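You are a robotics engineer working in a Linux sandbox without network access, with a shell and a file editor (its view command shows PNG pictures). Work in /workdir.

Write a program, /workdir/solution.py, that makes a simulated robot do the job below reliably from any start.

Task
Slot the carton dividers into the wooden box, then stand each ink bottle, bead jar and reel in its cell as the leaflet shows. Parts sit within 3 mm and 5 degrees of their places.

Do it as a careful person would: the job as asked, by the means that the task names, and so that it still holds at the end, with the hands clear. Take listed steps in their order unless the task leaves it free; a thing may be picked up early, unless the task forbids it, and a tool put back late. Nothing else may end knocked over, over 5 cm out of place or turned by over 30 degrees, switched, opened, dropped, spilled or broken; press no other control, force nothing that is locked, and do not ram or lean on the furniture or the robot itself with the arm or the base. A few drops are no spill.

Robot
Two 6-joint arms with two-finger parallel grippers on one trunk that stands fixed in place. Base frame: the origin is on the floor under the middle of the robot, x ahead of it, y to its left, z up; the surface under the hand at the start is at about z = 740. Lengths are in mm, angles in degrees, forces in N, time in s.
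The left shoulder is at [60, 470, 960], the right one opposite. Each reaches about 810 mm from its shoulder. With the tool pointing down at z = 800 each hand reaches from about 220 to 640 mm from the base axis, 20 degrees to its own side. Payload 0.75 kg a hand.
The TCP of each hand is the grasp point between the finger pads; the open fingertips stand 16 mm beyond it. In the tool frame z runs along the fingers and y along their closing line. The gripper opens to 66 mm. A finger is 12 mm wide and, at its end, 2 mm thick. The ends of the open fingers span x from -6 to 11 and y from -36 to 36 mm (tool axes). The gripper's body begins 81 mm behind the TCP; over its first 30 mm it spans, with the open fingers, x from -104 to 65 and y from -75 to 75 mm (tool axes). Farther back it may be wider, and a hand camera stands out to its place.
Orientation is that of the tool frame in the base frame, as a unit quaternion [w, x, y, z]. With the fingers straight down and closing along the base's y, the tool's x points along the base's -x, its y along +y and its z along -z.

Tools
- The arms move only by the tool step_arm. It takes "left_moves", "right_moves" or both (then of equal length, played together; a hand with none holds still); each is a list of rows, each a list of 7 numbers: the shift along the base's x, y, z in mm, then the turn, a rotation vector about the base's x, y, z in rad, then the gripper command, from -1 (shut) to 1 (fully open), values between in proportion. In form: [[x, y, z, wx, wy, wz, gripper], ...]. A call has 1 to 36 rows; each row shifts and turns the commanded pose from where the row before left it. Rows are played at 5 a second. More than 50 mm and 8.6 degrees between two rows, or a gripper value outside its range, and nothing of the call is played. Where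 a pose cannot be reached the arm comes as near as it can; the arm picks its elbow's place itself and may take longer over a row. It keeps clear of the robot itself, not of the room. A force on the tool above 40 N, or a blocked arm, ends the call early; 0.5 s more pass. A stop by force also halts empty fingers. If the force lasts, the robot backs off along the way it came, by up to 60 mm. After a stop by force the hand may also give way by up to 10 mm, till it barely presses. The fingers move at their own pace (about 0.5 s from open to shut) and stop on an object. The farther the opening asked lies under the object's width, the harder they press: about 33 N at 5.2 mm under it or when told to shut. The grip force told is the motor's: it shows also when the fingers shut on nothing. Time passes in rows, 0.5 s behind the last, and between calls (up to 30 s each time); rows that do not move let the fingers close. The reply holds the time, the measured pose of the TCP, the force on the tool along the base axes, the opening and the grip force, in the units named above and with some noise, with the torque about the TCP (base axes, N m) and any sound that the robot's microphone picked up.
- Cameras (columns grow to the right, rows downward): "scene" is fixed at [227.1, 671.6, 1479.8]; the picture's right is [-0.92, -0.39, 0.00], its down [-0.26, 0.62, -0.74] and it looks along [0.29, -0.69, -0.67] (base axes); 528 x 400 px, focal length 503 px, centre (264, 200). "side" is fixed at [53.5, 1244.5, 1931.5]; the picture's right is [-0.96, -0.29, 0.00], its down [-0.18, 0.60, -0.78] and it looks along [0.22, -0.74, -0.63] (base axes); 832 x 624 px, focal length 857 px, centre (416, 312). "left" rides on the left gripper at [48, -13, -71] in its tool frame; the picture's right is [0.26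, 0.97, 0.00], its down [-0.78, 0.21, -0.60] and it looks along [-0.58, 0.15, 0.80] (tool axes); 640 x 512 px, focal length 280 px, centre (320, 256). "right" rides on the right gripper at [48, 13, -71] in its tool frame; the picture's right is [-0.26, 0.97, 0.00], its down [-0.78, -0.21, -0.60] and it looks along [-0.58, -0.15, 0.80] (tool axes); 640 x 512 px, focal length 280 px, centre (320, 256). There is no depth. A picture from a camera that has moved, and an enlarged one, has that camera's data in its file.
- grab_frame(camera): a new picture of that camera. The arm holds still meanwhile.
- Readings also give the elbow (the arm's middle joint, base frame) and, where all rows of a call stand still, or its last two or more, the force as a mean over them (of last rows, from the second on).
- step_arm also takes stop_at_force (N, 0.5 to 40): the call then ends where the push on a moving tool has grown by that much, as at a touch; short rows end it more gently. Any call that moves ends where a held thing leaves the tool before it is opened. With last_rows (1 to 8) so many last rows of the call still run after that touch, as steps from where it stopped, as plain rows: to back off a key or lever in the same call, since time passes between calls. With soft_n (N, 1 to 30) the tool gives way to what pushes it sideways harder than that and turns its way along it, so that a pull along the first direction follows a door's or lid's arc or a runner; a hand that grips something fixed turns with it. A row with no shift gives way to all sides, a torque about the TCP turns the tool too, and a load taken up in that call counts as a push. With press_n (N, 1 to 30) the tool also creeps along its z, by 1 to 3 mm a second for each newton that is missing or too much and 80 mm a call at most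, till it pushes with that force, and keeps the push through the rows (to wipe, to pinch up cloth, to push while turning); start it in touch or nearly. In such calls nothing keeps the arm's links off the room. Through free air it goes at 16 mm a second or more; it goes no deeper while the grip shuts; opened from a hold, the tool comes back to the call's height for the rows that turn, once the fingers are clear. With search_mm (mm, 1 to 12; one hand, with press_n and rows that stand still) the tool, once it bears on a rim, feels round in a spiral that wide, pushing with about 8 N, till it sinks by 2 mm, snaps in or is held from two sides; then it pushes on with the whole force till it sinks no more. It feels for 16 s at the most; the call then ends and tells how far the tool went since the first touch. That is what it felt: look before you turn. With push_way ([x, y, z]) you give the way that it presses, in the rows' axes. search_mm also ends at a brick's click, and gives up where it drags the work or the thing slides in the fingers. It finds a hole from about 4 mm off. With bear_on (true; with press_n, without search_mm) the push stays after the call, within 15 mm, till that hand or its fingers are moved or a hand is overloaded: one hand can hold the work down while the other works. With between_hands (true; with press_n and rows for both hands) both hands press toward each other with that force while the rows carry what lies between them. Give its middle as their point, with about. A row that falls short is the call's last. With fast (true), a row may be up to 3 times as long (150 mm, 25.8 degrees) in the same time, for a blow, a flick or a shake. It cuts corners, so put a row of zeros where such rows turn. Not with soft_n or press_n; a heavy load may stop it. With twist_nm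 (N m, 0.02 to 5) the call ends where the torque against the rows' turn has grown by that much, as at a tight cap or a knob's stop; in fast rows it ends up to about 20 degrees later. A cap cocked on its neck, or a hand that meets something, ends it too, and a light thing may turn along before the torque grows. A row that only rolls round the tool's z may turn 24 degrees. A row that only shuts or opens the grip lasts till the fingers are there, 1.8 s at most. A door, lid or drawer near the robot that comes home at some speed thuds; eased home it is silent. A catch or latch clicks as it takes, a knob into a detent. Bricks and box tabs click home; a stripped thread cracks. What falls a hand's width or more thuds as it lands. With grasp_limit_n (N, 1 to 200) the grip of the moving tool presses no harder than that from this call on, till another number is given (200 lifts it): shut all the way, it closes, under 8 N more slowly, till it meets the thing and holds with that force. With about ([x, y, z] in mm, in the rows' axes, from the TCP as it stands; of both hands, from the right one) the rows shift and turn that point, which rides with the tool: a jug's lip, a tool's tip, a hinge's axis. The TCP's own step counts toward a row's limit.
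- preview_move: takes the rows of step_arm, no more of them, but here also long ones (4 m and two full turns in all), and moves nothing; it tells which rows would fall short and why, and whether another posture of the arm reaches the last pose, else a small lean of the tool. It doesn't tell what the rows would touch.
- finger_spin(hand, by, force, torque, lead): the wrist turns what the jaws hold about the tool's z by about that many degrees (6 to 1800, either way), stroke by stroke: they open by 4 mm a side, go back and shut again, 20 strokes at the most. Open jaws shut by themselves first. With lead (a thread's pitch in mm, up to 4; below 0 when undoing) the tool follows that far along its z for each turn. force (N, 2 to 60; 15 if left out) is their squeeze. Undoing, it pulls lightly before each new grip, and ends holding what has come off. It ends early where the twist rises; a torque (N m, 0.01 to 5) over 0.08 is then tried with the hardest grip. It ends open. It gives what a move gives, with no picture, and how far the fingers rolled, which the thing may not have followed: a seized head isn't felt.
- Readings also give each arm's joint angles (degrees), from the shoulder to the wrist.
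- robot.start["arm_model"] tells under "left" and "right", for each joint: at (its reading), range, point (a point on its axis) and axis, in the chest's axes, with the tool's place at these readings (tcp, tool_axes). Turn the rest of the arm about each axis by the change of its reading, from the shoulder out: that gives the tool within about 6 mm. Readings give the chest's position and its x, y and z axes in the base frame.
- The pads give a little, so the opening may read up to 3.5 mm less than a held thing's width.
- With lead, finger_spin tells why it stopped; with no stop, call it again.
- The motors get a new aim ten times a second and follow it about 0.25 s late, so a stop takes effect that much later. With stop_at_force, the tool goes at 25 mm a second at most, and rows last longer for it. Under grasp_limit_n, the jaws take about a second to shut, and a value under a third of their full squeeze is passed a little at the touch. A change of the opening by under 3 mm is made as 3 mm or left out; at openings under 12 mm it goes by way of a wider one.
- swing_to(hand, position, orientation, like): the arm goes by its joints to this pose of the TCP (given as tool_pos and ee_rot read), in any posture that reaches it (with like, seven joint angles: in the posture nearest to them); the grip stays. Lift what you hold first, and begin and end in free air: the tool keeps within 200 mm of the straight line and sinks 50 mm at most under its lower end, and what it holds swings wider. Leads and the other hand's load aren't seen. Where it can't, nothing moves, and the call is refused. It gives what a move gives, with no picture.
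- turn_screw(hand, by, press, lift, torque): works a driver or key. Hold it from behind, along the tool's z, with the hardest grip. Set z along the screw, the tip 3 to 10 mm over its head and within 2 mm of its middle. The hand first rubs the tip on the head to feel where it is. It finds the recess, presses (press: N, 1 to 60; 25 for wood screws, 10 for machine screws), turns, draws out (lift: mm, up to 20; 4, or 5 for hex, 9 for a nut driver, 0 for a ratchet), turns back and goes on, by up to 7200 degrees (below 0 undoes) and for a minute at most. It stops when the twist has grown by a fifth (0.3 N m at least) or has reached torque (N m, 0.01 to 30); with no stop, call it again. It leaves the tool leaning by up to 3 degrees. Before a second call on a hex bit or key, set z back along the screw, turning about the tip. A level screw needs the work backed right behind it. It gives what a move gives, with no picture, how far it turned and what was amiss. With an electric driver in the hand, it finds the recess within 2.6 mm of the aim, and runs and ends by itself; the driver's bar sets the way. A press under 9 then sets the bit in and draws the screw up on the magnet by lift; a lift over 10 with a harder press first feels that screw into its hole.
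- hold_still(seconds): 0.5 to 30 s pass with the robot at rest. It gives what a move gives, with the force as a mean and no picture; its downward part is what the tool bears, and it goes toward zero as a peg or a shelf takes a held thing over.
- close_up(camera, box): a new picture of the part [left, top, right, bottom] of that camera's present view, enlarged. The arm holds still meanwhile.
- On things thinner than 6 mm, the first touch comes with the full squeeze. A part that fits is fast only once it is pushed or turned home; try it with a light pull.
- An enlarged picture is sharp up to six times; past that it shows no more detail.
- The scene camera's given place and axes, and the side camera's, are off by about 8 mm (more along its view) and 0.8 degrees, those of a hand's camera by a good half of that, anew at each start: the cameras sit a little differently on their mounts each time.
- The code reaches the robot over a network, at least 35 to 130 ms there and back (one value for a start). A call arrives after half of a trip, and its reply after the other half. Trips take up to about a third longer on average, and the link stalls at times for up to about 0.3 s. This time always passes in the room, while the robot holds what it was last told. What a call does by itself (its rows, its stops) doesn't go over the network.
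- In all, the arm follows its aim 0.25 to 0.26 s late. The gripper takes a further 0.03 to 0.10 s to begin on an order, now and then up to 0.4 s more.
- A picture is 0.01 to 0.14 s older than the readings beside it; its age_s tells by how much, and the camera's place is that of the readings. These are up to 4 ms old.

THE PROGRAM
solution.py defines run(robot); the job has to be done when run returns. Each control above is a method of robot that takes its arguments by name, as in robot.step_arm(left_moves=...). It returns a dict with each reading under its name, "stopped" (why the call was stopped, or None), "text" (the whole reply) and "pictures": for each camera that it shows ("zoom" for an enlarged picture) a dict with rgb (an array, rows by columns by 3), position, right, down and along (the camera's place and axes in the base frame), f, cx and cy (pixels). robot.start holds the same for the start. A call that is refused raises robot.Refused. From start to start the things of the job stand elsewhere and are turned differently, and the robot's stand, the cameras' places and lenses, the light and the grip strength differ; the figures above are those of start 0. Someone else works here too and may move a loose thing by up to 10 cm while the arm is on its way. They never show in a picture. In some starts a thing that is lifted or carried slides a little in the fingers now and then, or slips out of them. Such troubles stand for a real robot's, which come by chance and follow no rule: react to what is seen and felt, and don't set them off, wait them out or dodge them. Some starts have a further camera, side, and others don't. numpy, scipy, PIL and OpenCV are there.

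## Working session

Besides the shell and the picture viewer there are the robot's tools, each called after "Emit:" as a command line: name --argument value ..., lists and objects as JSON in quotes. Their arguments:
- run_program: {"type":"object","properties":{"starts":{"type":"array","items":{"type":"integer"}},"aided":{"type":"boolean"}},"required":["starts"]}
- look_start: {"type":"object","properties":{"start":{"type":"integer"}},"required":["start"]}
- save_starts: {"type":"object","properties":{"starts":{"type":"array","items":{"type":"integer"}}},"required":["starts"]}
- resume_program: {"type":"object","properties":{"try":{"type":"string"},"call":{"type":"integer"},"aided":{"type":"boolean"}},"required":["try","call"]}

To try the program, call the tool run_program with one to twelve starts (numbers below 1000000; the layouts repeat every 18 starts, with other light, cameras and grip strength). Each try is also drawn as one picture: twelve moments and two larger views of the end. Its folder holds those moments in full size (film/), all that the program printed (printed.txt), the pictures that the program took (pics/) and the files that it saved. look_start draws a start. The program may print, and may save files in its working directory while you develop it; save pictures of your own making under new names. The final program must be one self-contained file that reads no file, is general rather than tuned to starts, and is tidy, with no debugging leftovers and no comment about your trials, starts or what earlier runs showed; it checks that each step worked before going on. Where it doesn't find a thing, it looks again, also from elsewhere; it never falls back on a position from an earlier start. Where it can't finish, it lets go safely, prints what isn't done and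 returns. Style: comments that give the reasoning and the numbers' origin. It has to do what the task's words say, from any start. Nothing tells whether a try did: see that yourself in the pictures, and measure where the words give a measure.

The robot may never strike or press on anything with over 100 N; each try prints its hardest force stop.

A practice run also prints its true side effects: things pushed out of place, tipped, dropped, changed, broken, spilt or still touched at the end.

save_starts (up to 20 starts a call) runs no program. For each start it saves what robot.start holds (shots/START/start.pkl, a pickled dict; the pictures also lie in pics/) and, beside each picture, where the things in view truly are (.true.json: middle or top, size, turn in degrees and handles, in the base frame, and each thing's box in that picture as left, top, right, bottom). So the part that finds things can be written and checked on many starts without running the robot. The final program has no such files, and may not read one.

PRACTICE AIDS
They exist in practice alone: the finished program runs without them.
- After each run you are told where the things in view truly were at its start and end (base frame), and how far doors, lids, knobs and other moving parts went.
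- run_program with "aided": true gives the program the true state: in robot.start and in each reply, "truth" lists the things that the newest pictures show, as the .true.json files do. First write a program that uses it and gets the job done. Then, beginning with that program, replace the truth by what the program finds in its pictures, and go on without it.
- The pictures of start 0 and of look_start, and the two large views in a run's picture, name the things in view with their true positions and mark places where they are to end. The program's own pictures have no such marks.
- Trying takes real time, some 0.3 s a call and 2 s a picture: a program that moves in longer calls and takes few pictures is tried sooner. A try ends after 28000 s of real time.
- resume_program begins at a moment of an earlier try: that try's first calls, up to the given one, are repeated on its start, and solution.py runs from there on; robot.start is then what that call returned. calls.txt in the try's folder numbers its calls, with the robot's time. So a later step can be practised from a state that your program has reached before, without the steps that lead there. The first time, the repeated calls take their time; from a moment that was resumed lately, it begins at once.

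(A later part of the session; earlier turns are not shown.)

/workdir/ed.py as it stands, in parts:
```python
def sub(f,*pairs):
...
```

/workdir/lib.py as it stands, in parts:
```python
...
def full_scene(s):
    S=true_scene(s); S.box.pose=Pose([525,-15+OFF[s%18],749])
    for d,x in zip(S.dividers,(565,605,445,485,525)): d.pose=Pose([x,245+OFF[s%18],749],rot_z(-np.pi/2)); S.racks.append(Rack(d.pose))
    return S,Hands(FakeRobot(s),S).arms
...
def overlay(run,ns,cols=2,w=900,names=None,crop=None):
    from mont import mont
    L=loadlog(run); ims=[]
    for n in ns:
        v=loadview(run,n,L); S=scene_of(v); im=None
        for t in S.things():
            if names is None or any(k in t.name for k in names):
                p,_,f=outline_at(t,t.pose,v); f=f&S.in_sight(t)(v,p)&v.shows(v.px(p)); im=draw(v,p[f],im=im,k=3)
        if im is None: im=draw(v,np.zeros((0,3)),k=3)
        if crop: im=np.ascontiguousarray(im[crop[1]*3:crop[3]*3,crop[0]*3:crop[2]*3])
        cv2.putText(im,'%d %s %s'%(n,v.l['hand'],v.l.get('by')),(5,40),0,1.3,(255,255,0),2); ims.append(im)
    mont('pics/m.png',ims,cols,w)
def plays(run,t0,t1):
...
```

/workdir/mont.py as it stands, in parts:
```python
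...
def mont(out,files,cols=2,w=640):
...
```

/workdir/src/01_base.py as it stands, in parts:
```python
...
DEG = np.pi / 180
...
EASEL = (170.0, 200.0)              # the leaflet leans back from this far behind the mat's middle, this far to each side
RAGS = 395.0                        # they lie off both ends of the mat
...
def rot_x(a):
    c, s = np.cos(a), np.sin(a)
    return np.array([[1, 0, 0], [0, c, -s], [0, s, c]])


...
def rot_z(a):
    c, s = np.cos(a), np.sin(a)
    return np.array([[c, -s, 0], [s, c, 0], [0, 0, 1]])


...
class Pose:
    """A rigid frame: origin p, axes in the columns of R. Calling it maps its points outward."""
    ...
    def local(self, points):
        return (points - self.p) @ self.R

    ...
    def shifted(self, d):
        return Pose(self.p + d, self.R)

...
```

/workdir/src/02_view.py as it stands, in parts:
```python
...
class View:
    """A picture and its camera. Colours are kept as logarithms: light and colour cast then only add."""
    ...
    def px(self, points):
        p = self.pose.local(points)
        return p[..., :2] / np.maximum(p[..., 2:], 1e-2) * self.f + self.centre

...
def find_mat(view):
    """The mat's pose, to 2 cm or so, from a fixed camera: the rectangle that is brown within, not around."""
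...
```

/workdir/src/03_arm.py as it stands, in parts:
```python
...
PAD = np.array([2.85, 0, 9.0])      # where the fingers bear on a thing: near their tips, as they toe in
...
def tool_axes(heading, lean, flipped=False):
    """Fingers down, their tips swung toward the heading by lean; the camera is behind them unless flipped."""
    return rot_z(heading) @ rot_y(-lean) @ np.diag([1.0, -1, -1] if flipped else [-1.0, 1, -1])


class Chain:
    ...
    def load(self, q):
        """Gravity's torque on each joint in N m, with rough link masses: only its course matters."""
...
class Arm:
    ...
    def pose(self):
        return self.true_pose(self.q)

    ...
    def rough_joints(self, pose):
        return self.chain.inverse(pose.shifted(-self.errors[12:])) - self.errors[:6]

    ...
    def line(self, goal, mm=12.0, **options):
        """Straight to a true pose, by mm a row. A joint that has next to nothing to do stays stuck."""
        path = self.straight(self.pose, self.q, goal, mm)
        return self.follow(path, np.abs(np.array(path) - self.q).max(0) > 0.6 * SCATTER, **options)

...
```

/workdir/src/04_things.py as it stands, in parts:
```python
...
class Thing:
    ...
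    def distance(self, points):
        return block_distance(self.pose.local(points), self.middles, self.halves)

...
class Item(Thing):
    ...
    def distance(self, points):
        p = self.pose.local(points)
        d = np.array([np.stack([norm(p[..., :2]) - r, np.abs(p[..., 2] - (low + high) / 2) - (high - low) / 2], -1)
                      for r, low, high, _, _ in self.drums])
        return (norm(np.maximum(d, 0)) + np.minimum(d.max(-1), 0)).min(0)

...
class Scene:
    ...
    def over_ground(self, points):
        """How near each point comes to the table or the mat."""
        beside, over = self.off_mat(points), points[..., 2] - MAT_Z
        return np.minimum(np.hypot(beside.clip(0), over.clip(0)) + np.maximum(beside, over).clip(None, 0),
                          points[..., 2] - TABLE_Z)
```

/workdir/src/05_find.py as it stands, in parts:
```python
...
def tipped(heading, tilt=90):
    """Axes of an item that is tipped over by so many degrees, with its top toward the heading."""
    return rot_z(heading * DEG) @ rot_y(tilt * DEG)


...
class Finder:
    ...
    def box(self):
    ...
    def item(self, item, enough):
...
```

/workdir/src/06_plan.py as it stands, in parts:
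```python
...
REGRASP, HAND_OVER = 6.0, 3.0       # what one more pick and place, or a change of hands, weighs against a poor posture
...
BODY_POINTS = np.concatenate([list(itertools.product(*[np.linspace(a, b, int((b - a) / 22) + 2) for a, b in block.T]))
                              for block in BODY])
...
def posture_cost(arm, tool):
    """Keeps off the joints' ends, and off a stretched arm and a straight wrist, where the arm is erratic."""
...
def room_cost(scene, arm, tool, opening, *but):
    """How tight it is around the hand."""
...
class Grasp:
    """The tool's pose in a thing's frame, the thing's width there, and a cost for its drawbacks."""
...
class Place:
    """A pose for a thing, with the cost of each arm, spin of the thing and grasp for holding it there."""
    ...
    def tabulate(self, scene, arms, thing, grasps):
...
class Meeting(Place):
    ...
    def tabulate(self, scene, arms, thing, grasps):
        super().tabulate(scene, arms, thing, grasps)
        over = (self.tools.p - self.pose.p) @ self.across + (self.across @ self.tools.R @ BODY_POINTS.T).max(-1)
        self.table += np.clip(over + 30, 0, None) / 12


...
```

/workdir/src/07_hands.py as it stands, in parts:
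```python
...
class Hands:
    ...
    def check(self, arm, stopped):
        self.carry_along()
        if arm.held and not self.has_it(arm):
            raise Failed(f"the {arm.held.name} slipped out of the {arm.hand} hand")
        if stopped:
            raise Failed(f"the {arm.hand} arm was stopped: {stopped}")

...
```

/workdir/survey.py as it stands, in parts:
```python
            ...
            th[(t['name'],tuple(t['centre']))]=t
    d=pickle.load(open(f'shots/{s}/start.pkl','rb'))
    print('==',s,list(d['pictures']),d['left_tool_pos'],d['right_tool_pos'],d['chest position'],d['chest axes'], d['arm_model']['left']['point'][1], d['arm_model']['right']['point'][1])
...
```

```bash
cd /workdir; cat src/03_arm.py
```

```text
# ---------------------------------------------------------------- the arms

# Link lengths as in the arm model. The upper arm is cranked: 300 mm up and 59.55 mm ahead.
UPPER, CRANK, FORE, HAND = np.hypot(59.55, 300), np.arctan2(300, 59.55), 300.0, 199.74
STRAIGHT = np.pi / 2 - CRANK        # the elbow's reading when the arm is stretched
LINK_TO_TOOL = np.array([[0.0, 0, 1], [0, 1, 0], [-1, 0, 0]])
OPEN = 66.0
PAD = np.array([2.85, 0, 9.0])      # where the fingers bear on a thing: near their tips, as they toe in

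# Joints in the order waist, shoulder, elbow, forearm roll, wrist, hand roll. A joint rests anywhere within
# STICKS of where its aim would put it, and lands within about SCATTER when it does move.
STICKS = np.array([0.25, 0.70, 0.40, 0.06, 0.06, 0.12]) * DEG
SCATTER = np.array([0.08, 0.13, 0.15, 0.1, 0.1, 0.1]) * DEG
SAG = np.array([0, 0.095, 0.095, 0.6, 0.5, 0]) * DEG       # how far it hangs under its aim, per N m
RANGES = np.array([[-174.5, -103, 14, -174.5, -104, -174.5], [174.5, 69.8, 177, 174.5, 125.5, 174.5]]) * DEG

# A finger's corners: tool x, outward from half the opening, tool z. It is a wedge, and toes in by 6 degrees.
TIP_NEAR, TIP_FAR, TIP_OUTER = (7.74, -0.17, 15.4), (-2.04, -0.17, 15.4), (7.74, 2.04, 15.4)
ROOT_FAR, BACK_OUTER = (-24.05, 5.98, -45), (13.52, 15.14, -14)
FINGER_OUTLINE = along_lines([(TIP_NEAR, TIP_FAR), (TIP_FAR, ROOT_FAR), (TIP_OUTER, BACK_OUTER)], 1.25)
FINGER_HULL = np.array([TIP_NEAR, TIP_FAR, TIP_OUTER, (-2.04, 2.04, 15.4), ROOT_FAR, BACK_OUTER,
                        (-12.7, 15.1, -14), (21, 5, -45), (21, 27, -40), (-24, 27, -40),
                        (22, 6, -62), (22, 28, -62), (-24, 6, -62), (-24, 28, -62)])

# The gripper's body in the tool frame: rail, palm, the large camera housing, the hand camera.
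BODY = np.array([[(-26, -50, -100), (26, 50, -62)], [(-26, -75, -104), (26, 75, -81)], [(-36, -45, -200), (36, 45, -100)],
                 [(-111, -23, -140), (-30, 23, -92)], [(36, -24, -100), (65, 24, -68)]], float)


def on_finger(points, side, opening):
    return (np.asarray(points, float) + Y * opening / 2) * [1, side, 1]


def tool_axes(heading, lean, flipped=False):
    """Fingers down, their tips swung toward the heading by lean; the camera is behind them unless flipped."""
    return rot_z(heading) @ rot_y(-lean) @ np.diag([1.0, -1, -1] if flipped else [-1.0, 1, -1])


class Chain:
    """Kinematics of one arm."""

    def __init__(self, shoulder):
        self.shoulder = np.array(shoulder, float)

    def frames(self, q):
        """A point on each joint's axis, the axes, and the tool's pose."""
        waist = rot_z(q[0])
        elbow = self.shoulder + waist @ rot_y(q[1] - CRANK)[:, 0] * UPPER
        fore = waist @ rot_y(q[1] + q[2] - np.pi / 2) @ rot_x(q[3])
        wrist = elbow + fore[:, 0] * FORE
        R = fore @ rot_y(q[4]) @ rot_x(q[5]) @ LINK_TO_TOOL
        points = np.array([self.shoulder, self.shoulder, elbow, wrist, wrist, wrist])
        axes = np.array([Z, waist[:, 1], waist[:, 1], fore[:, 0], fore[:, 1], R[:, 2]])
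        return points, axes, Pose(wrist + R[:, 2] * HAND, R)

    def forward(self, q):
        return self.frames(q)[2]

    def jacobian(self, q, point=(0, 0, 0)):
        points, axes, tool = self.frames(q)
        return np.r_[np.cross(axes, tool(point) - points).T, axes.T]

    def load(self, q):
        """Gravity's torque on each joint in N m, with rough link masses: only its course matters."""
        points, axes, tool = self.frames(q)
        shoulder, elbow, wrist = points[1:4]
        torque = np.zeros(6)
        for kg, at, joints in ((0.8, 0.3 * shoulder + 0.7 * elbow, 2), (1.1, (elbow + wrist) / 2, 3),
                               (1.1, tool([-13, 0, -114]), 6)):
            lever = at - points[:joints]
            torque[:joints] += 9.81e-3 * kg * (lever[:, 0] * axes[:joints, 1] - lever[:, 1] * axes[:joints, 0])
        return torque

    def inverse(self, pose, near=None):
        """The joints for a pose or an array of poses, elbow up. Out of reach, the arm is all but stretched."""
        x, y, z = np.moveaxis(pose.R, -1, 0)
        w = pose.p - z * HAND - self.shoulder
        d = np.clip(norm(w), 50, UPPER + FORE - 1.5)
        waist, rise = np.arctan2(w[..., 1], w[..., 0]), np.arctan2(w[..., 2], norm(w[..., :2]))
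        upper = rise + np.arccos((UPPER ** 2 + d * d - FORE ** 2) / (2 * UPPER * d))
        fore = rise - np.arccos((FORE ** 2 + d * d - UPPER ** 2) / (2 * FORE * d))
        ahead = np.stack([np.cos(fore) * np.cos(waist), np.cos(fore) * np.sin(waist), np.sin(fore)], -1)
        side = np.stack([-np.sin(waist), np.cos(waist), 0 * waist], -1)
        q = np.stack([waist, CRANK - upper, STRAIGHT + upper - fore,
                      np.arctan2(dot(side, z), dot(np.cross(side, ahead), z)), np.arccos(np.clip(dot(ahead, z), -1, 1)),
                      np.arctan2(dot(ahead, y), -dot(ahead, x))], -1)
        return q if near is None else near + wrap(q - near)


class Arm:
    """One arm: what it reads, where it truly is, and moves that make up for its friction."""

    # Expected size of what makes the readings wrong: six joint zeros, six gives under load, the mat's place.
    ERRORS = np.r_[0.02, 0.03, 0.035, 0.04, 0.04, 0.04, 1e-6, 0.001, 0.003, 0.01, 0.01, 0.03, 25, 25, 3]
    TRUST = np.diag([1 / 0.7] * 3 + [1 / 0.003] * 3) ** 2       # with these fitted, the model is good to 0.7 mm

    def __init__(self, robot, hand):
        self.robot, self.hand, self.sign = robot, hand, (-1 if hand == "left" else 1)
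        start = robot.start
        self.chain = Chain(np.add(start["chest position"], start["arm_model"][hand]["point"][1]))
        self.read(start)
        told = self.chain.forward(self.q).inv() @ View(start["pictures"][hand]).told
        self.mount = Pose([48, 12.7 * self.sign, -70.8], told.R)
        self.errors, self.samples = np.zeros(len(self.ERRORS)), []
        self.rest, self.rest_at = np.zeros(6), self.q     # what the last picture adds to the model, and where
        self.trim = np.zeros(6)                           # learnt part of how far the joints hang off their aim
        self.aim_q, self.aim_known = self.q, False        # rows count from the aim, which no reading tells
        self.grip = OPEN
        self.held, self.width = None, 0.0                 # the thing in the fingers
        self.gripped, self.slid = Pose(), np.zeros(6)     # its pose in the tool when taken, and its shift since
        self.empty = 0.0                                  # what the opening reads when shut on nothing
        self.view, self.light = None, np.zeros(3)         # the last picture, until the arm moves on
        self.partner = None

    def read(self, reply):
        """Take the joints from a reply, sharpened by the tool's pose, which is told more finely."""
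        j, s = np.radians(reply[self.hand + "_joint angles"]), self.sign
        q = np.array([s * j[0], j[1], j[3], s * j[4], j[5], s * j[6]])
        told = Pose(reply[self.hand + "_tool_pos"], Rotation.from_quat(np.roll(reply[self.hand + "_ee_rot"], -1)).as_matrix())
        weight = np.array([1 / 0.07] * 3 + [1 / 0.0006] * 3)
        J = self.chain.jacobian(q) * weight[:, None]
        self.q = q + np.linalg.solve(J.T @ J + np.eye(6) / 0.0007 ** 2, J.T @ (weight * told.minus(self.chain.forward(q))))
        self.opening = reply[self.hand + "_gripper_width"]
        self.squeeze = reply[self.hand + "_finger_force"]  #DEV
        self.force = np.array(reply[self.hand + "_ft_force"], float)  #DEV

    # -- where the hand truly is

    def modelled(self, q, errors, load):
        return self.chain.forward(q + errors[:6] + errors[6:12] * load).shifted(errors[12:])

    def nearness(self, q):
        return np.exp(-(((q - self.rest_at) / [0.3, 0.5, 0.9, 0.9, 0.9, 1.2]) ** 2).sum())

    def true_pose(self, q):
        return self.modelled(q, self.errors, self.chain.load(q)).nudged(self.rest * self.nearness(q))

    @property
    def pose(self):
        return self.true_pose(self.q)

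    def hold_after(self, slid):
        return Pose(PAD).nudged(slid) @ Pose(-PAD) @ self.gripped

    @property
    def hold(self):
        """The held thing's pose in the tool."""
        return self.hold_after(self.slid)

    def rough_joints(self, pose):
        return self.chain.inverse(pose.shifted(-self.errors[12:])) - self.errors[:6]

    def actual_joints(self, pose):
        """The angles that the end stops go by. Near full stretch they are up to 5 degrees off the readings,
        which agree best with the pictures in the middle of the arm's reach."""
        q = self.chain.inverse(Pose(self.chain.shoulder + [400, 0, -100], tool_axes(0, 0)))
        return self.chain.inverse(pose.shifted(self.chain.forward(q).p - self.modelled(q, self.errors, self.chain.load(q)).p))

    def joints(self, pose, near=None):
        """The readings at which the hand truly has this pose."""
        q = self.rough_joints(pose)
        q = q if near is None else near + wrap(q - near)
        plain = pose.nudged(-self.rest * self.nearness(q)).shifted(-self.errors[12:])
        return self.chain.inverse(plain, q) - self.errors[:6] - self.errors[6:12] * self.chain.load(q)

    def blend(self, expected, seen, info):
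        return expected.nudged(np.linalg.solve(info + self.TRUST, info @ seen.minus(expected)))

    def learn(self, camera, info):
        """Take in a picture's true camera pose: refit the model at a new posture, keep the rest as local."""
        if all(np.abs(self.q - s[0]).max() > 12 * DEG for s in self.samples) and len(self.samples) < 40:
            # The picture's and the model's errors add up. A strip of grid leaves some directions wholly open.
            sizes, directions = np.linalg.eigh(self.TRUST - self.TRUST @ np.linalg.solve(self.TRUST + info, self.TRUST))
            weight = (directions * np.sqrt(sizes.clip(0))).T
            self.samples.append((self.q, self.chain.load(self.q), camera, weight))

            def misses(e):
                return np.concatenate([e] + [w @ seen.minus(self.modelled(q, e * self.ERRORS, load) @ self.mount)
                                             for q, load, seen, w in self.samples])
            self.errors = self.ERRORS * least_squares(misses, self.errors / self.ERRORS, loss="soft_l1", f_scale=2,
                                                      max_nfev=30 if len(self.samples) < 5 else 3).x
            self.rest = np.zeros(6)
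        camera = self.blend(self.pose @ self.mount, camera, info)
        self.rest = (camera @ self.mount.inv()).minus(self.modelled(self.q, self.errors, self.chain.load(self.q)))
        self.rest_at = self.q
        return camera

    def picture(self):
        view = View(self.robot.grab_frame(camera=self.hand)["pictures"][self.hand])
        view.pose, view.opening = self.mount, self.opening
        self.hide_fingers(view)
        view.pose = self.pose @ self.mount
        return view

    def close_up(self, points, margin=14):
        """An enlarged picture around the points, from where the last whole picture was taken."""
        whole = self.view
        uv, size = whole.px(points), np.array(whole.hidden.shape[::-1])
        half = size / 2 * np.clip(((np.ptp(uv, axis=0) + 2 * margin) / size).max(), 1 / 5, 1)
        middle = np.clip((uv.min(0) + uv.max(0)) / 2, half, size - half)
        box = [int(round(v)) for v in np.r_[middle - half, middle + half]]
        view = View(self.robot.close_up(camera=self.hand, box=box)["pictures"]["zoom"])
        view.pose, view.opening = self.mount, self.opening
        self.hide_fingers(view)
        view.pose, view.light, view.located = whole.pose @ whole.told.inv() @ view.told, whole.light, whole.located
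        return view

    def hide_fingers(self, view):
        for side in (-1, 1):
            view.paint(view.hidden, on_finger(FINGER_HULL, side, self.opening))
        view.hidden = cv2.dilate(view.hidden, np.ones((7, 7)), iterations=round(view.f / 280))

    def measure_mount(self, views):
        """Where the camera sits on the hand, from the fingers' outlines at different openings."""
        told = self.mount

        def outline(x, view):
            points, ways = FINGER_OUTLINE
            sides = np.repeat([-1, 1], len(points))
            camera = start.nudged(x)
            back = told @ camera.inv()
            inner_shows = view.opening / 2 - sides * camera.p[1] > 8
            return (back(np.concatenate([on_finger(points, s, view.opening) for s in (-1, 1)])),
                    np.concatenate([on_finger(ways, s, 0) for s in (-1, 1)]) @ back.R.T,
                    inner_shows | np.tile(points[:, 0] > TIP_NEAR[0], 2))

        def contrast(shift):
            total = 0
            for view, red in zip(views, reds):
                points, ways, facing = outline(np.r_[shift, 0, 0, 0], view)
                uv, normal = image_normals(view, points[facing], ways[facing])
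                total += np.minimum(np.abs(np.subtract(*sample(red, np.stack([uv + 3 * normal, uv - 3 * normal])))), 0.5).mean()
            return total
        start, reds = told, [blur(v.log[..., 0], 1) for v in views]
        for view in views:
            view.pose, view.hidden = told, np.zeros_like(view.hidden)
        start = told.shifted(max(itertools.product(np.arange(-12.5, 13, 2.5), repeat=3), key=contrast))
        fit = fit_edges(outline, [3, 3, 3, 0.005, 0.005, 0.005], views, (8, 4, 2, 2))
        if fit.share > 0.6:
            self.mount = start.nudged(fit.x)
        return fit.share > 0.6

    # -- moving

    def hang(self, q):
        return SAG * self.chain.load(q) + self.trim

    def renew_aim(self):
        """Tell the robot outright to stay where it is. If it refuses, that is still the best guess of its aim."""
        self.trim = np.clip(self.trim, -0.4 * DEG, 0.4 * DEG)       # more than that was making up for a wrong aim
        self.aim_q = q = np.clip(self.q - self.hang(self.q), *RANGES)
        pose, s = self.chain.forward(q), self.sign
        with suppress(self.robot.Refused):
            reply = self.robot.swing_to(hand=self.hand, position=pose.p.tolist(),
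                                        orientation=np.roll(Rotation.from_matrix(pose.R).as_quat(), 1).tolist(),
                                        like=np.degrees([s * q[0], q[1], 0, q[2], s * q[3], q[4], s * q[5]]).tolist())
            self.read(reply)
            note("swing", self, reply=reply)  #DEV
            self.aim_known = not reply["stopped"]

    def play(self, aims, grips):
        """Send joint aims and openings, one a row. Gives what went wrong, if anything did."""
        self.view = None
        for first in range(0, len(aims), 36):
            sent = np.clip(aims[first:first + 36], *RANGES)
            poses = [self.chain.forward(q) for q in [self.aim_q, *sent]]
            rows = [[*pose.minus(before).tolist(), float(np.clip(2 * grip / OPEN - 1, -1, 1))]
                    for before, pose, grip in zip(poses, poses[1:], grips[first:])]
            reply = self.robot.step_arm(**{self.hand + "_moves": rows})
            self.aim_q, self.grip = sent[-1], grips[first + len(rows) - 1]
            self.read(reply)
            self.partner.read(reply)
            note("play", self, reply=reply, rows=len(rows))  #DEV
            if reply["stopped"] or "out of reach" in reply["text"]:     # either way, the robot has changed its aims
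                self.aim_known = self.partner.aim_known = False
                self.renew_aim()
                return str(reply["stopped"] or "out of reach")
        return None

    def follow(self, path, moving=True, opening=None, touching=False):
        """Go through these joint readings, with each aim ahead by as much as the joint sticks."""
        if not self.aim_known:
            self.renew_aim()
        begin, last, way, aims = self.q, self.q, np.zeros(6), []
        for q in path:
            way = np.where(np.abs(q - last) > 1e-5, np.sign(q - last), way) * moving
            aims += self.between(aims[-1] if aims else self.aim_q, q - self.hang(q) + way * STICKS, 48, 8.3 * DEG)
            last = q
        long_way = norm(self.chain.forward(last).p - self.chain.forward(begin).p) > 25
        rest = 2 if opening not in (None, self.grip) else int(long_way)
        stopped = self.play(aims + aims[-1:] * rest, [self.grip] * len(aims) + [opening or self.grip] * rest)
        if not stopped and not touching:
            # A joint that has slid shows where the middle of its play lies; one that stuck shows a limit.
            miss, slid = self.q - last, way * (self.q - begin) > 0.06 * DEG
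            note("miss", self, miss=miss)  #DEV
            share = np.where(slid, 0.5, np.where(way != 0, 0.8, 0.3))
            self.trim = np.clip(self.trim + share * np.clip(miss, -DEG, DEG), -1.8 * DEG, 1.8 * DEG)
            if np.abs(miss).max() > 5 * DEG:        # twice what friction and lag explain
                self.aim_known = False
                return "it did not arrive"
        return stopped

    def between(self, a, b, mm, rad):
        """Even steps in the joints from a to b, none longer for the tool than given."""
        n = int(np.abs(b - a).max() / (12 * DEG)) + 1
        while True:
            path = [a + (b - a) * t for t in np.linspace(0, 1, n + 1)]
            poses = [self.chain.forward(q) for q in path]
            steps = np.array([p.minus(o) for o, p in zip(poses, poses[1:])])
            worst = max(norm(steps[:, :3]).max() / mm, norm(steps[:, 3:]).max() / rad)
            if worst <= 1:
                return path[1:]
            n = max(n + 1, int(np.ceil(n * worst)))

    def straight(self, begin, q, end, mm):
        """Joint readings along the straight way between two true poses."""
        d, path = end.minus(begin), []
        n = int(np.ceil(max(norm(d[:3]) / mm, norm(d[3:]) / (6 * DEG), 1e-3)))
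        for t in np.linspace(0, 1, n + 1)[1:]:
            q = self.joints(begin.nudged(d * t), q)
            path.append(q)
        return path

    def line(self, goal, mm=12.0, **options):
        """Straight to a true pose, by mm a row. A joint that has next to nothing to do stays stuck."""
        path = self.straight(self.pose, self.q, goal, mm)
        return self.follow(path, np.abs(np.array(path) - self.q).max(0) > 0.6 * SCATTER, **options)

    def through(self, goals, mm):
        """Straight from goal to goal, where the tool may touch something: what it then misses is not learnt."""
        path, pose = [self.q], self.pose
        for goal in goals:
            path += self.straight(pose, path[-1], goal, mm)
            pose = goal
        return self.follow(path[1:], np.abs(np.array(path) - self.q).max(0) > 0.6 * SCATTER, touching=True)

    def miss(self, goal, point):
        """Shift of a point of the tool, and turn, that are still lacking."""
        pose = self.pose
        return np.r_[goal(point) - pose(point), rotvec(goal.R @ pose.R.T)]

    def nudge(self, goal, within, point):
        """One small correction, by those joints that serve best: a heavy one that moves adds its scatter."""
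        J, miss, plans = self.chain.jacobian(self.q, point) / within[:, None], self.miss(goal, point) / within, []
        for heavy in itertools.product((0, 1), repeat=3):
            moving = np.array(heavy + (1, 1, 1))
            A = J * moving
            step = np.linalg.solve(A.T @ A + np.eye(6) / (8 * DEG) ** 2, A.T @ miss)
            plans.append((((A @ step - miss) ** 2).sum() + ((A * SCATTER) ** 2).sum(), step))
        return self.follow([self.q + min(plans, key=lambda plan: plan[0])[1]])

    def set_grip(self, *openings):
        """Work the fingers, with the heavy joints' aims in the middle of their play, where they stay put."""
        if not self.aim_known:
            self.renew_aim()
        q = self.aim_q + (STICKS > 0.2 * DEG) * np.clip(self.q - self.hang(self.q) - self.aim_q, -2 * DEG, 2 * DEG)
        return self.play([q] * (len(openings) + 1), [openings[0], *openings])


def limits(flat, height, tilt, yaw=None):
    """Limits for settle: mm sideways and in height, degrees of tilt and of yaw."""
    return np.array([flat, flat, height, tilt * DEG, tilt * DEG, (yaw or tilt) * DEG])
```

```bash
cd /workdir; cat ed.py; cat > exp/t32.py <<'E'
from lib import *
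import time
S,arms=full_scene(14)
for d in S.dividers: d.pose=S.box.pose@d.home
for i in S.items: i.pose=None
it=[i for i in S.items if i.colour==(sys.argv[1] if len(sys.argv)>1 else 'grey')][0]
g0=grasps_of
def g1(thing):
    G=g0(thing)
    for lean in range(-60,61,10):
        for fl in (False,True):
            R=rot_z(lean*DEG)@rot_x(np.pi/2)@tool_axes(0,np.pi/2,fl)
            G.append(Grasp(Pose(thing.middle-R@PAD,R),thing.height,REGRASP))
    return G
for name,G in (('old',g0),('new',g1)):
  print(name)
  for x in (700,720,740,760,780,800,820):
    o=[]
    for h in range(0,180,15):
        R=tipped(h); it.pose=Pose(np.array([x,-375,756.])-R@it.middle,R)
        P=Place(it.pose); g=G(it); P.tabulate(S,arms,it,g)
        while True:
            a,s,k=np.unravel_index(P.table.argmin(),P.table.shape)
            if P.check(a,k): break
        o.append('%5.1f%s'%(P.table.min(),'e' if k>=len(g0(it)) else ' '))
    print(x,*o)
E
./py exp/t32.py
```

```text
def sub(f,*pairs):
    import glob
    p=glob.glob(f'/workdir/src/{f}*')[0] if f[0].isdigit() else f; t=open(p).read()
    for a,b in zip(pairs[::2],pairs[1::2]):
        if isinstance(a,tuple): i=t.index(a[0]); j=t.index(a[1],i+1) if a[1] else len(t); t=t[:i]+b+t[j:]
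        else:
            assert t.count(a)==1,(t.count(a),a); t=t.replace(a,b)
    open(p,'w').write(t)
old
700   5.3    4.9    3.2    4.4    6.3   14.9    inf    inf   13.8    6.4    4.5    3.3 
720   7.7    8.6   12.8   15.2    inf    inf    inf    inf    inf   15.9   14.4   12.7 
740  17.9   18.5    inf    inf    inf    inf    inf    inf    inf    inf    inf   16.4 
760   inf    inf    inf    inf    inf    inf    inf    inf    inf    inf    inf    inf 
780   inf    inf    inf    inf    inf    inf    inf    inf    inf    inf    inf    inf 
800   inf    inf    inf    inf    inf    inf    inf    inf    inf    inf    inf    inf 
820   inf    inf    inf    inf    inf    inf    inf    inf    inf    inf    inf    inf 
new
700   5.3    4.9    3.2    4.4    4.5e   3.3e   7.3e   inf   13.8    6.2e   4.5    3.3 
720   7.7    8.6   12.8   15.2    inf    inf    7.7e   8.6e   inf   15.9   14.4   12.7 
740  17.9   18.5    inf    inf    inf    inf    inf    inf    inf    inf    inf   16.4 
760   inf    inf    inf    inf    inf    inf    inf    inf    inf    inf    inf    inf 
780   inf    inf    inf    inf    inf    inf    inf    inf    inf    inf    inf    inf 
800   inf    inf    inf    inf    inf    inf    inf    inf    inf    inf    inf    inf 
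820   inf    inf    inf    inf    inf    inf    inf    inf    inf    inf    inf    inf 
```

```bash
cd /workdir; cat dev.py | head -40; cat mont.py; ./py - <<'E'
from lib import *
from mont import mont
ims=[]
for s in range(18):
    st=pickle.load(open(f'shots/{s}/start.pkl','rb'))
    v=View(st['pictures']['scene']); m=find_mat(v)
    x,y=np.meshgrid(np.arange(350,-400,-2.),np.arange(700,-700,-2.),indexing='ij')
    P=m(np.stack([x,y,0*x-9],-1)); uv=v.px(P).astype(np.float32)
    im=cv2.remap(v.rgb,uv[...,0],uv[...,1],cv2.INTER_LINEAR)
    for yy in (395,-395): cv2.line(im,(int((700-yy)/2),0),(int((700-yy)/2),400),(255,0,0),1)
    for xx in (150,-150): cv2.line(im,(0,int((350-xx)/2)),(700,int((350-xx)/2)),(255,0,0),1)
    cv2.putText(im,str(s),(5,30),0,1,(255,255,0),2); ims.append(im)
mont('pics/m.png',ims,3,600)
E
```

```text
import numpy as np, pickle, json, glob, cv2, sys
from PIL import Image
from mont import mont
np.set_printoptions(suppress=True,linewidth=170,precision=2)
def loadpic(path):
    m=json.load(open(path[:-4]+'.json')); m={k:np.array(v) if isinstance(v,list) else v for k,v in m.items()}
    m['rgb']=np.array(Image.open(path).convert('RGB')); m['path']=path; return m
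def picn(run,n,cam='*'): return loadpic(glob.glob(f'{run}/pics/{n:03d}_{cam}.png')[0])
def rect(rgb,C,R,f,cx,cy,z,x0,x1,y0,y1,res):
    X,Y=np.meshgrid(np.arange(x0,x1,res),np.arange(y0,y1,res),indexing='ij')
    P=(np.stack([X,Y,np.full_like(X,z)],-1)-C)@R
    w=np.maximum(P[...,2],1e-3)
    return cv2.remap(rgb,(P[...,0]/w*f+cx-.5).astype('f4'),(P[...,1]/w*f+cy-.5).astype('f4'),cv2.INTER_LINEAR)
def rectp(p,*a): return rect(p['rgb'],p['position'],np.stack([p['right'],p['down'],p['along']],1),p['f'],p['cx'],p['cy'],*a)
def show(im): Image.fromarray(im).save('/workdir/pics/m.png')
def picn(run,n,cam='*'):
    L=[l['n'] for l in pickle.load(open(run+'/log.pkl','rb')) if l['kind']=='pic']
    F=[f for f in sorted(glob.glob(f'{run}/pics/*.png'),key=lambda f:int(f.split('/')[-1].split('_')[0])) if '/000_' not in f]
    return loadpic(F[L.index(n)])
import sys
from PIL import Image, ImageDraw
def mont(out,files,cols=2,w=640):
    ims=[Image.open(f).convert('RGB') if isinstance(f,str) else Image.fromarray(f) for f in files]
    h=int(w*0.8)
    W=Image.new('RGB',(w*cols,h*((len(ims)+cols-1)//cols)))
    for i,im in enumerate(ims):
        s=min(w/im.width,h/im.height); im=im.resize((int(im.width*s),int(im.height*s)),Image.LANCZOS)
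        if isinstance(files[i],str): ImageDraw.Draw(im).text((3,3),'/'.join(files[i].split('/')[-3::2]),fill=(255,255,0))
        W.paste(im,(i%cols*w,i//cols*h))
    W.save(out)
if __name__=='__main__':
    mont('/workdir/pics/m.png',sys.argv[3:],int(sys.argv[1]),int(sys.argv[2]))
```

View /workdir/pics/m.png

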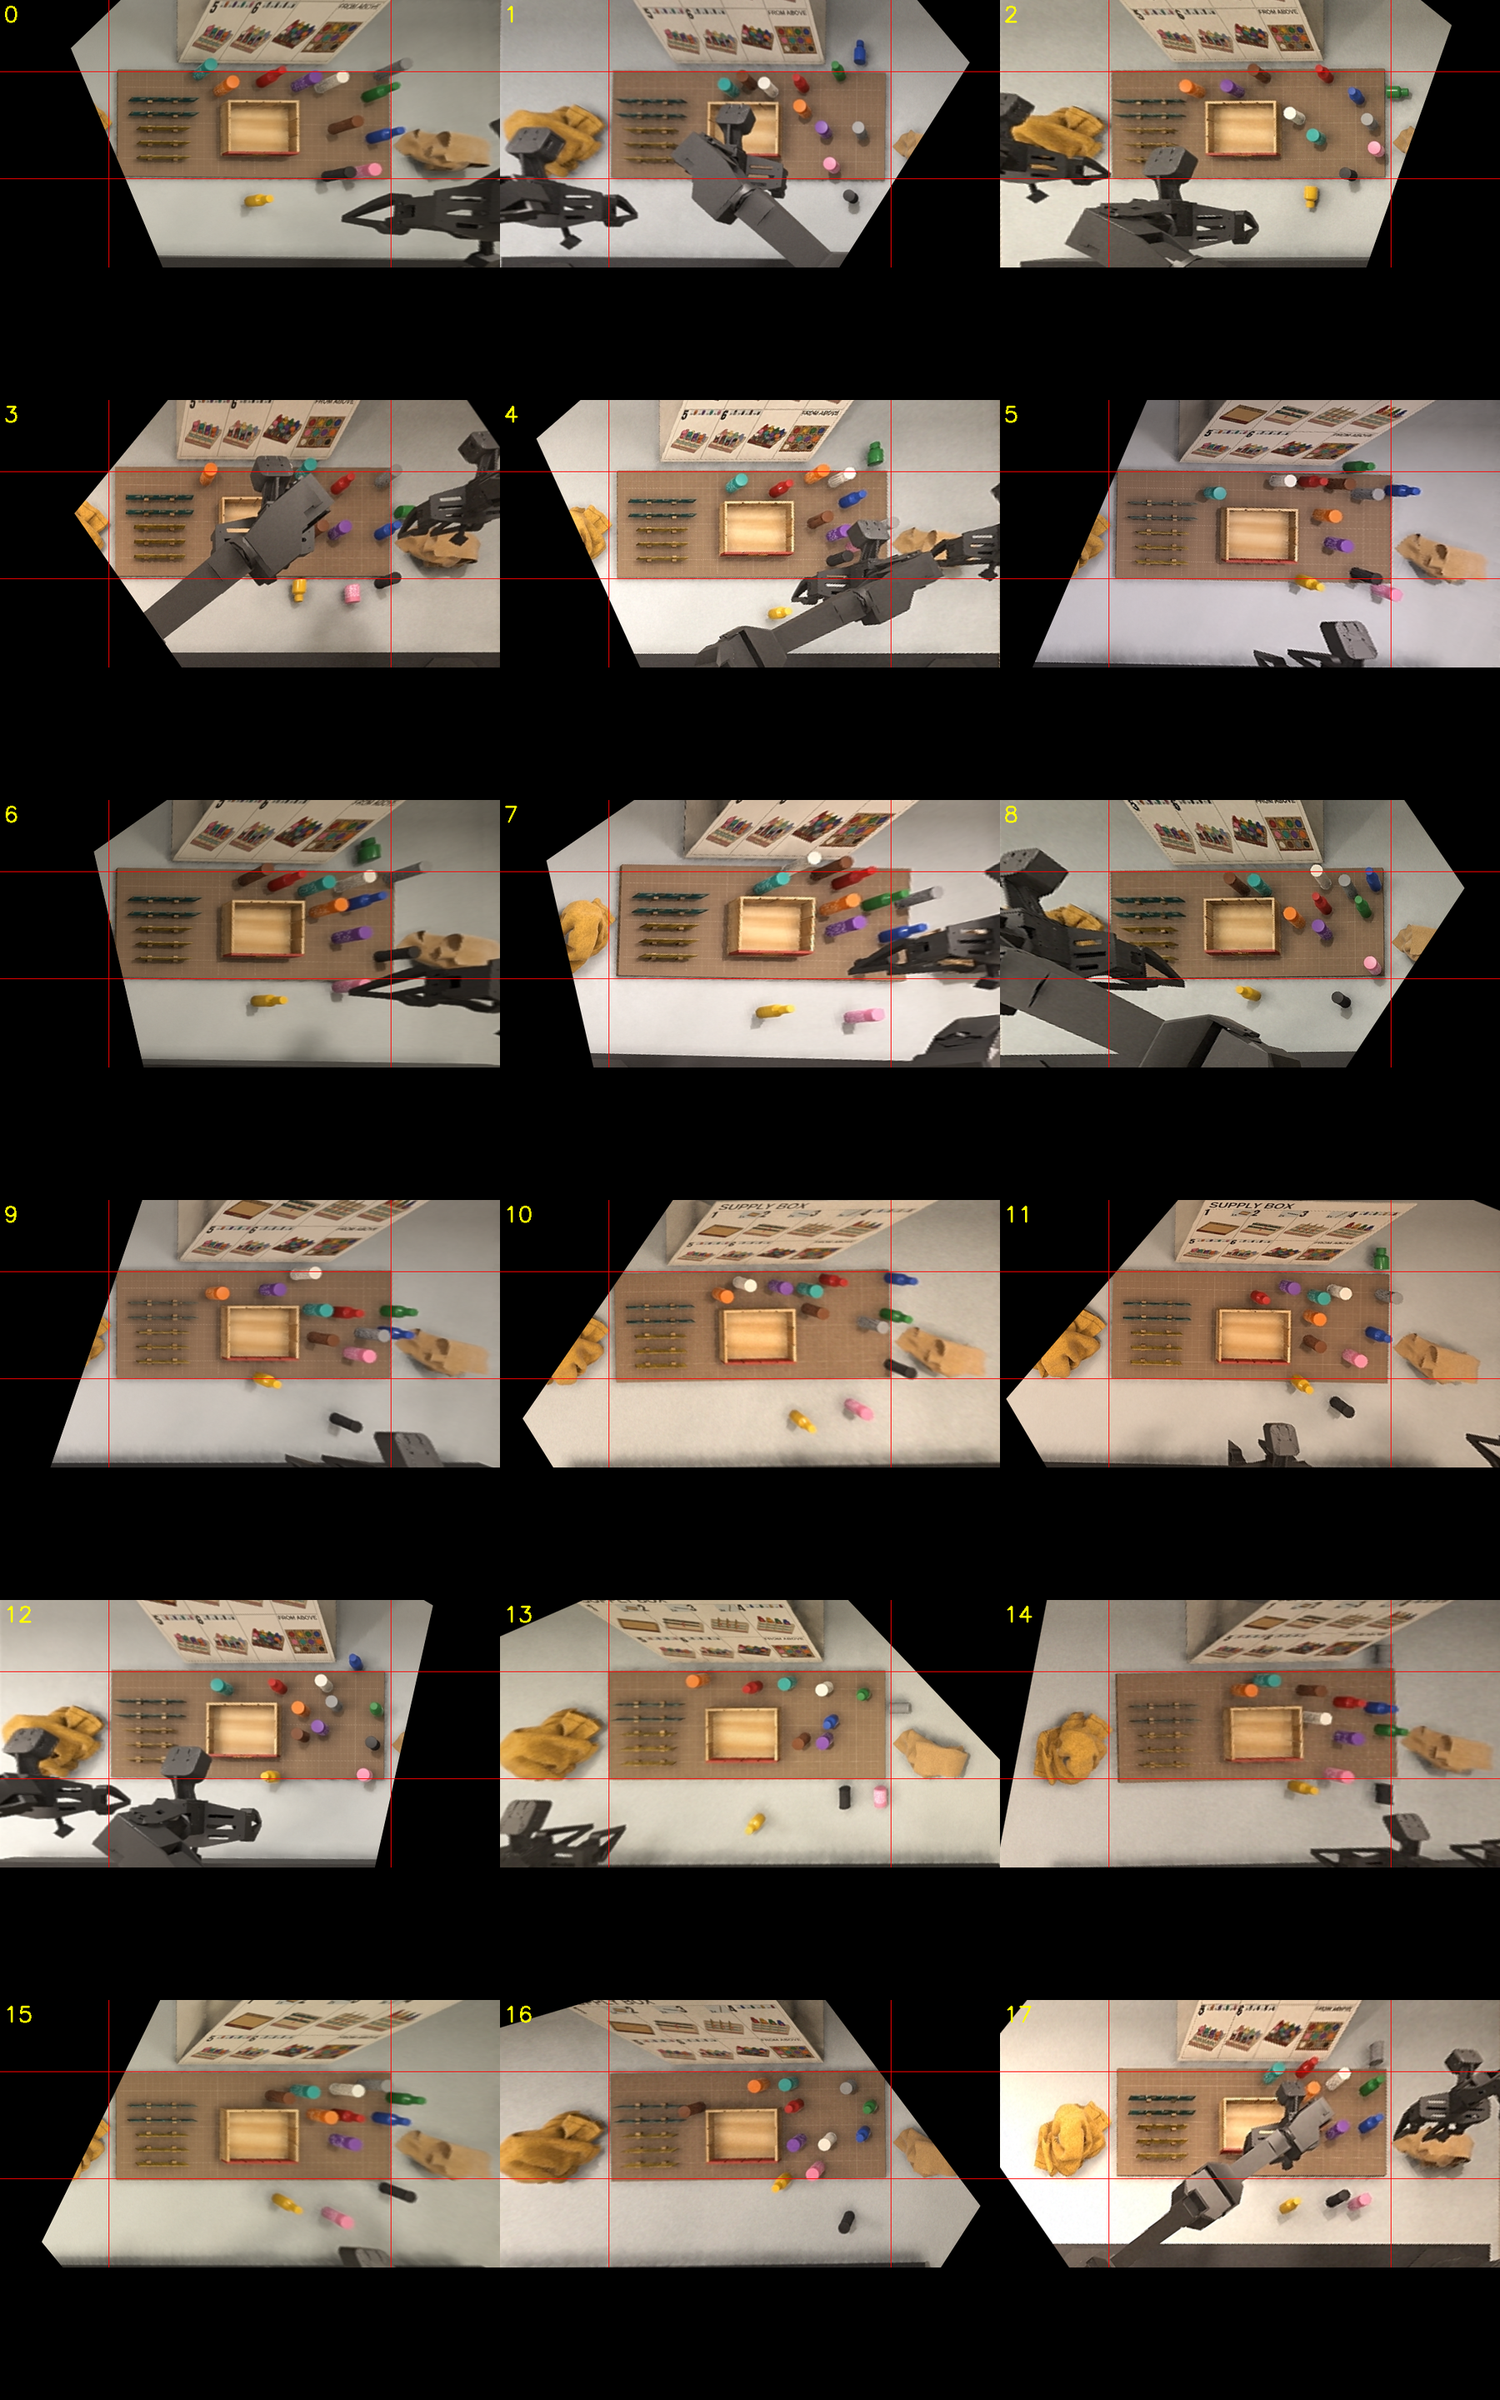

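```bash
cd /workdir; grep -n "RAGS\|EASEL" src/*; ./py - <<'E'
from ed import sub
sub('01','RAGS = 395.0                        # they lie off both ends of the mat','RAGS = (-200.0, 70.0, 395.0)        # they lie off both ends of the mat: between these x, and beyond this y')
sub('04','''    def ground(self, points):''','''    def off_clutter(self, points):
        """How near each point comes to the leaflet or the rags."""
        x, y, z = np.moveaxis(self.mat.local(points), -1, 0)
        return np.minimum(np.maximum(EASEL[0] + 0.4 * z - x, np.abs(y) - EASEL[1]),
                          np.max([RAGS[0] - x, x - RAGS[1], RAGS[2] - np.abs(y), z - 55], 0))

    def ground(self, points):''')
sub('05','''        x, y, _ = scene.mat.local(pose(item.middle))
        doubtful = scene.distance(pose(core), item).min() < 3 or abs(y) > RAGS or (x > EASEL[0] and abs(y) < EASEL[1])
''','''        doubtful = scene.distance(pose(core), item).min() < 3 or scene.off_clutter(pose(item.middle)) < 6
''')
sub('06','''    x, y, z = scene.mat.local(body).T
    easel, rags = np.maximum(EASEL[0] + 0.4 * z - x, np.abs(y) - EASEL[1]), np.maximum(RAGS - np.abs(y), z - 55)
''','','scene.over_ground(body), easel, rags]','scene.over_ground(body), scene.off_clutter(body)]')
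E
./py exp/t32.py; ./py - <<'E'
from lib import *
S,arms=full_scene(14)
for d in S.dividers: d.pose=S.box.pose@d.home
for i in S.items: i.pose=None
a=arms[1]
for r in (700,720,735):
  for lean in range(30,66,5):
    o=[]
    for fl in (0,1):
        R=tool_axes(0.13,lean*DEG,fl); T=Pose(np.array([60+r*np.cos(.13),-470+r*np.sin(.13),756])-R@PAD,R)
        o+=[(a.rough_joints(T)/DEG).round(),np.round([posture_cost(a,T),posture_cost(a,T.shifted(60*Z)),room_cost(S,a,T,46),S.over_ground(T(BODY_POINTS)).min()],1)]
    print(r,lean,*o)
E
```

```text
src/01_base.py:24:EASEL = (170.0, 200.0)              # the leaflet leans back from this far behind the mat's middle, this far to each side
src/01_base.py:25:RAGS = 395.0                        # they lie off both ends of the mat
src/05_find.py:212:        doubtful = scene.distance(pose(core), item).min() < 3 or abs(y) > RAGS or (x > EASEL[0] and abs(y) < EASEL[1])
src/06_plan.py:46:    easel, rags = np.maximum(EASEL[0] + 0.4 * z - x, np.abs(y) - EASEL[1]), np.maximum(RAGS - np.abs(y), z - 55)
old
700   5.3    4.9    3.2    4.4    3.4    4.1    inf    inf    5.2    3.5    2.7    3.3 
720   3.7    5.3    3.7    3.2    6.6    inf    inf    inf    inf    5.9    3.2    4.3 
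740   2.6    2.8    2.4    4.1    7.3    inf    inf    inf    inf   16.9    3.7    3.7 
760   2.3    2.3    2.7    4.8    inf    inf    inf    inf    inf    inf    4.9    2.9 
780   6.8    5.6    6.5   15.1    inf    inf    inf    inf    inf    inf   17.8    5.7 
800  16.0   14.7   15.9    inf    inf    inf    inf    inf    inf    inf    inf   16.8 
820   inf    inf    inf    inf    inf    inf    inf    inf    inf    inf    inf    inf 
new
700   5.3    4.9    3.2    4.4    2.8e   3.3e   7.3e   inf    5.2    3.5    2.7    3.3 
720   3.7    5.3    3.7    3.2    3.3e   inf    3.7e   8.6e   3.9e   3.7e   3.2    4.3 
740   2.6    2.8    2.4    4.1    4.2e   4.2e   2.6e   2.8e   2.4e   4.1e   3.7    3.7 
760   2.3    2.3    2.7    4.8    inf    3.6e   2.3e   2.3e   2.7e   inf    4.9    2.9 
780   6.8    5.6    6.5   15.1    inf    inf    6.8e   5.6e   inf    inf   17.8    5.7 
800  16.0   14.7   15.9    inf    inf    inf    inf    inf    inf    inf    inf   16.8 
820   inf    inf    inf    inf    inf    inf    inf    inf    inf    inf    inf    inf 
700 30 [ 7. 72. 29.  0. 49. -0.] [ inf  3.7  0.  48. ] [  7.  70.  34.   0.  46. 180.] [ inf  inf  inf 46.5]
700 35 [ 7. 66. 42.  0. 36. -0.] [ 2.3  0.7  0.  41.1] [  7.  65.  45.   0.  34. 180.] [ inf  inf  inf 33.4]
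700 40 [ 7. 63. 51.  0. 26. -0.] [ 1.9  0.2  0.1 34.6] [  7.  63.  53.   0.  24. 180.] [ inf  inf  inf 20.2]
700 45 [ 7. 61. 58.  0. 16. -0.] [ 3.7  1.5  0.4 26.5] [  7.  61.  59.   0.  15. 180.] [inf inf inf 6.9]
700 50 [ 7. 61. 63.  0.  7. -0.] [ inf  4.2  0.7 17.9] [  7.  60.  64.   0.   6. 180.] [ inf  inf  inf -6.3]
700 55 [   7.   60.   66.  180.    2. -180.] [inf inf 1.8 9.3] [  7.  60.  67. 180.   3.   0.] [  inf   inf   inf -19.3]
700 60 [   7.   61.   69.  180.   10. -180.] [inf inf inf 0.7] [  7.  61.  70. 180.  11.   0.] [  inf   inf   inf -32.1]
700 65 [   7.   62.   71.  180.   18. -180.] [ inf  inf  inf -7.8] [  7.  62.  72. 180.  19.   0.] [  inf   inf   inf -44.5]
720 30 [ 7. 77. 19.  0. 54. -0.] [ inf  inf  0.  46.9] [  7.  77.  19.   0.  54. 180.] [ inf  inf  inf 46.5]
720 35 [ 7. 77. 22.  0. 47. -0.] [ inf  inf  0.  39.8] [  7.  74.  29.   0.  43. 180.] [ inf  inf  inf 33.4]
720 40 [ 7. 70. 38.  0. 32. -0.] [ 3.9  1.2  0.  33. ] [  7.  69.  41.   0.  30. 180.] [ inf  inf  inf 20.2]
720 45 [ 7. 67. 47.  0. 22. -0.] [ 3.8  1.   0.  26.5] [  7.  66.  49.   0.  20. 180.] [inf inf inf 6.9]
720 50 [ 7. 65. 53.  0. 12. -0.] [ 6.1  2.8  0.2 17.9] [  7.  65.  55.   0.  11. 180.] [ inf  inf  inf -6.3]
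720 55 [ 7. 64. 58.  0.  3. -0.] [inf inf 1.8 9.3] [  7.  64.  59.   0.   2. 180.] [  inf   inf   inf -19.3]
720 60 [   7.   64.   61.  180.    5. -180.] [inf inf inf 0.7] [  7.  64.  62. 180.   6.   0.] [  inf   inf   inf -32.1]
720 65 [   7.   65.   63.  180.   13. -180.] [ inf  inf  inf -7.8] [  7.  65.  64. 180.  14.   0.] [  inf   inf   inf -44.5]
735 30 [ 7. 77. 19.  0. 54. -0.] [ inf  inf  0.  46.1] [  7.  77.  19.   0.  54. 180.] [ inf  inf  1.5 45.7]
735 35 [ 7. 78. 19.  0. 48. -0.] [ inf  inf  0.  38.8] [  7.  78.  19.   0.  48. 180.] [ inf  inf  4.  33.4]
735 40 [ 7. 79. 19.  0. 42. -0.] [ inf  inf  0.  31.8] [  7.  76.  27.   0.  38. 180.] [ inf  inf  inf 20.2]
735 45 [ 7. 72. 36.  0. 27. -0.] [ inf  1.8  0.  25.4] [  7.  71.  39.   0.  25. 180.] [inf inf inf 6.9]
735 50 [ 7. 69. 44.  0. 17. -0.] [ 6.3  2.4  0.2 17.9] [  7.  69.  46.   0.  15. 180.] [ inf  inf  inf -6.3]
735 55 [ 7. 68. 50.  0.  7. -0.] [inf 5.  1.8 9.3] [  7.  68.  51.   0.   6. 180.] [  inf   inf   inf -19.3]
735 60 [   7.   68.   54.  180.    2. -180.] [inf inf inf 0.7] [  7.  68.  55. 180.   3.   0.] [  inf   inf   inf -32.1]
735 65 [   7.   68.   57.  180.   10. -180.] [ inf  inf  inf -7.8] [  7.  68.  57. 180.  11.   0.] [  inf   inf   inf -44.5]
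```

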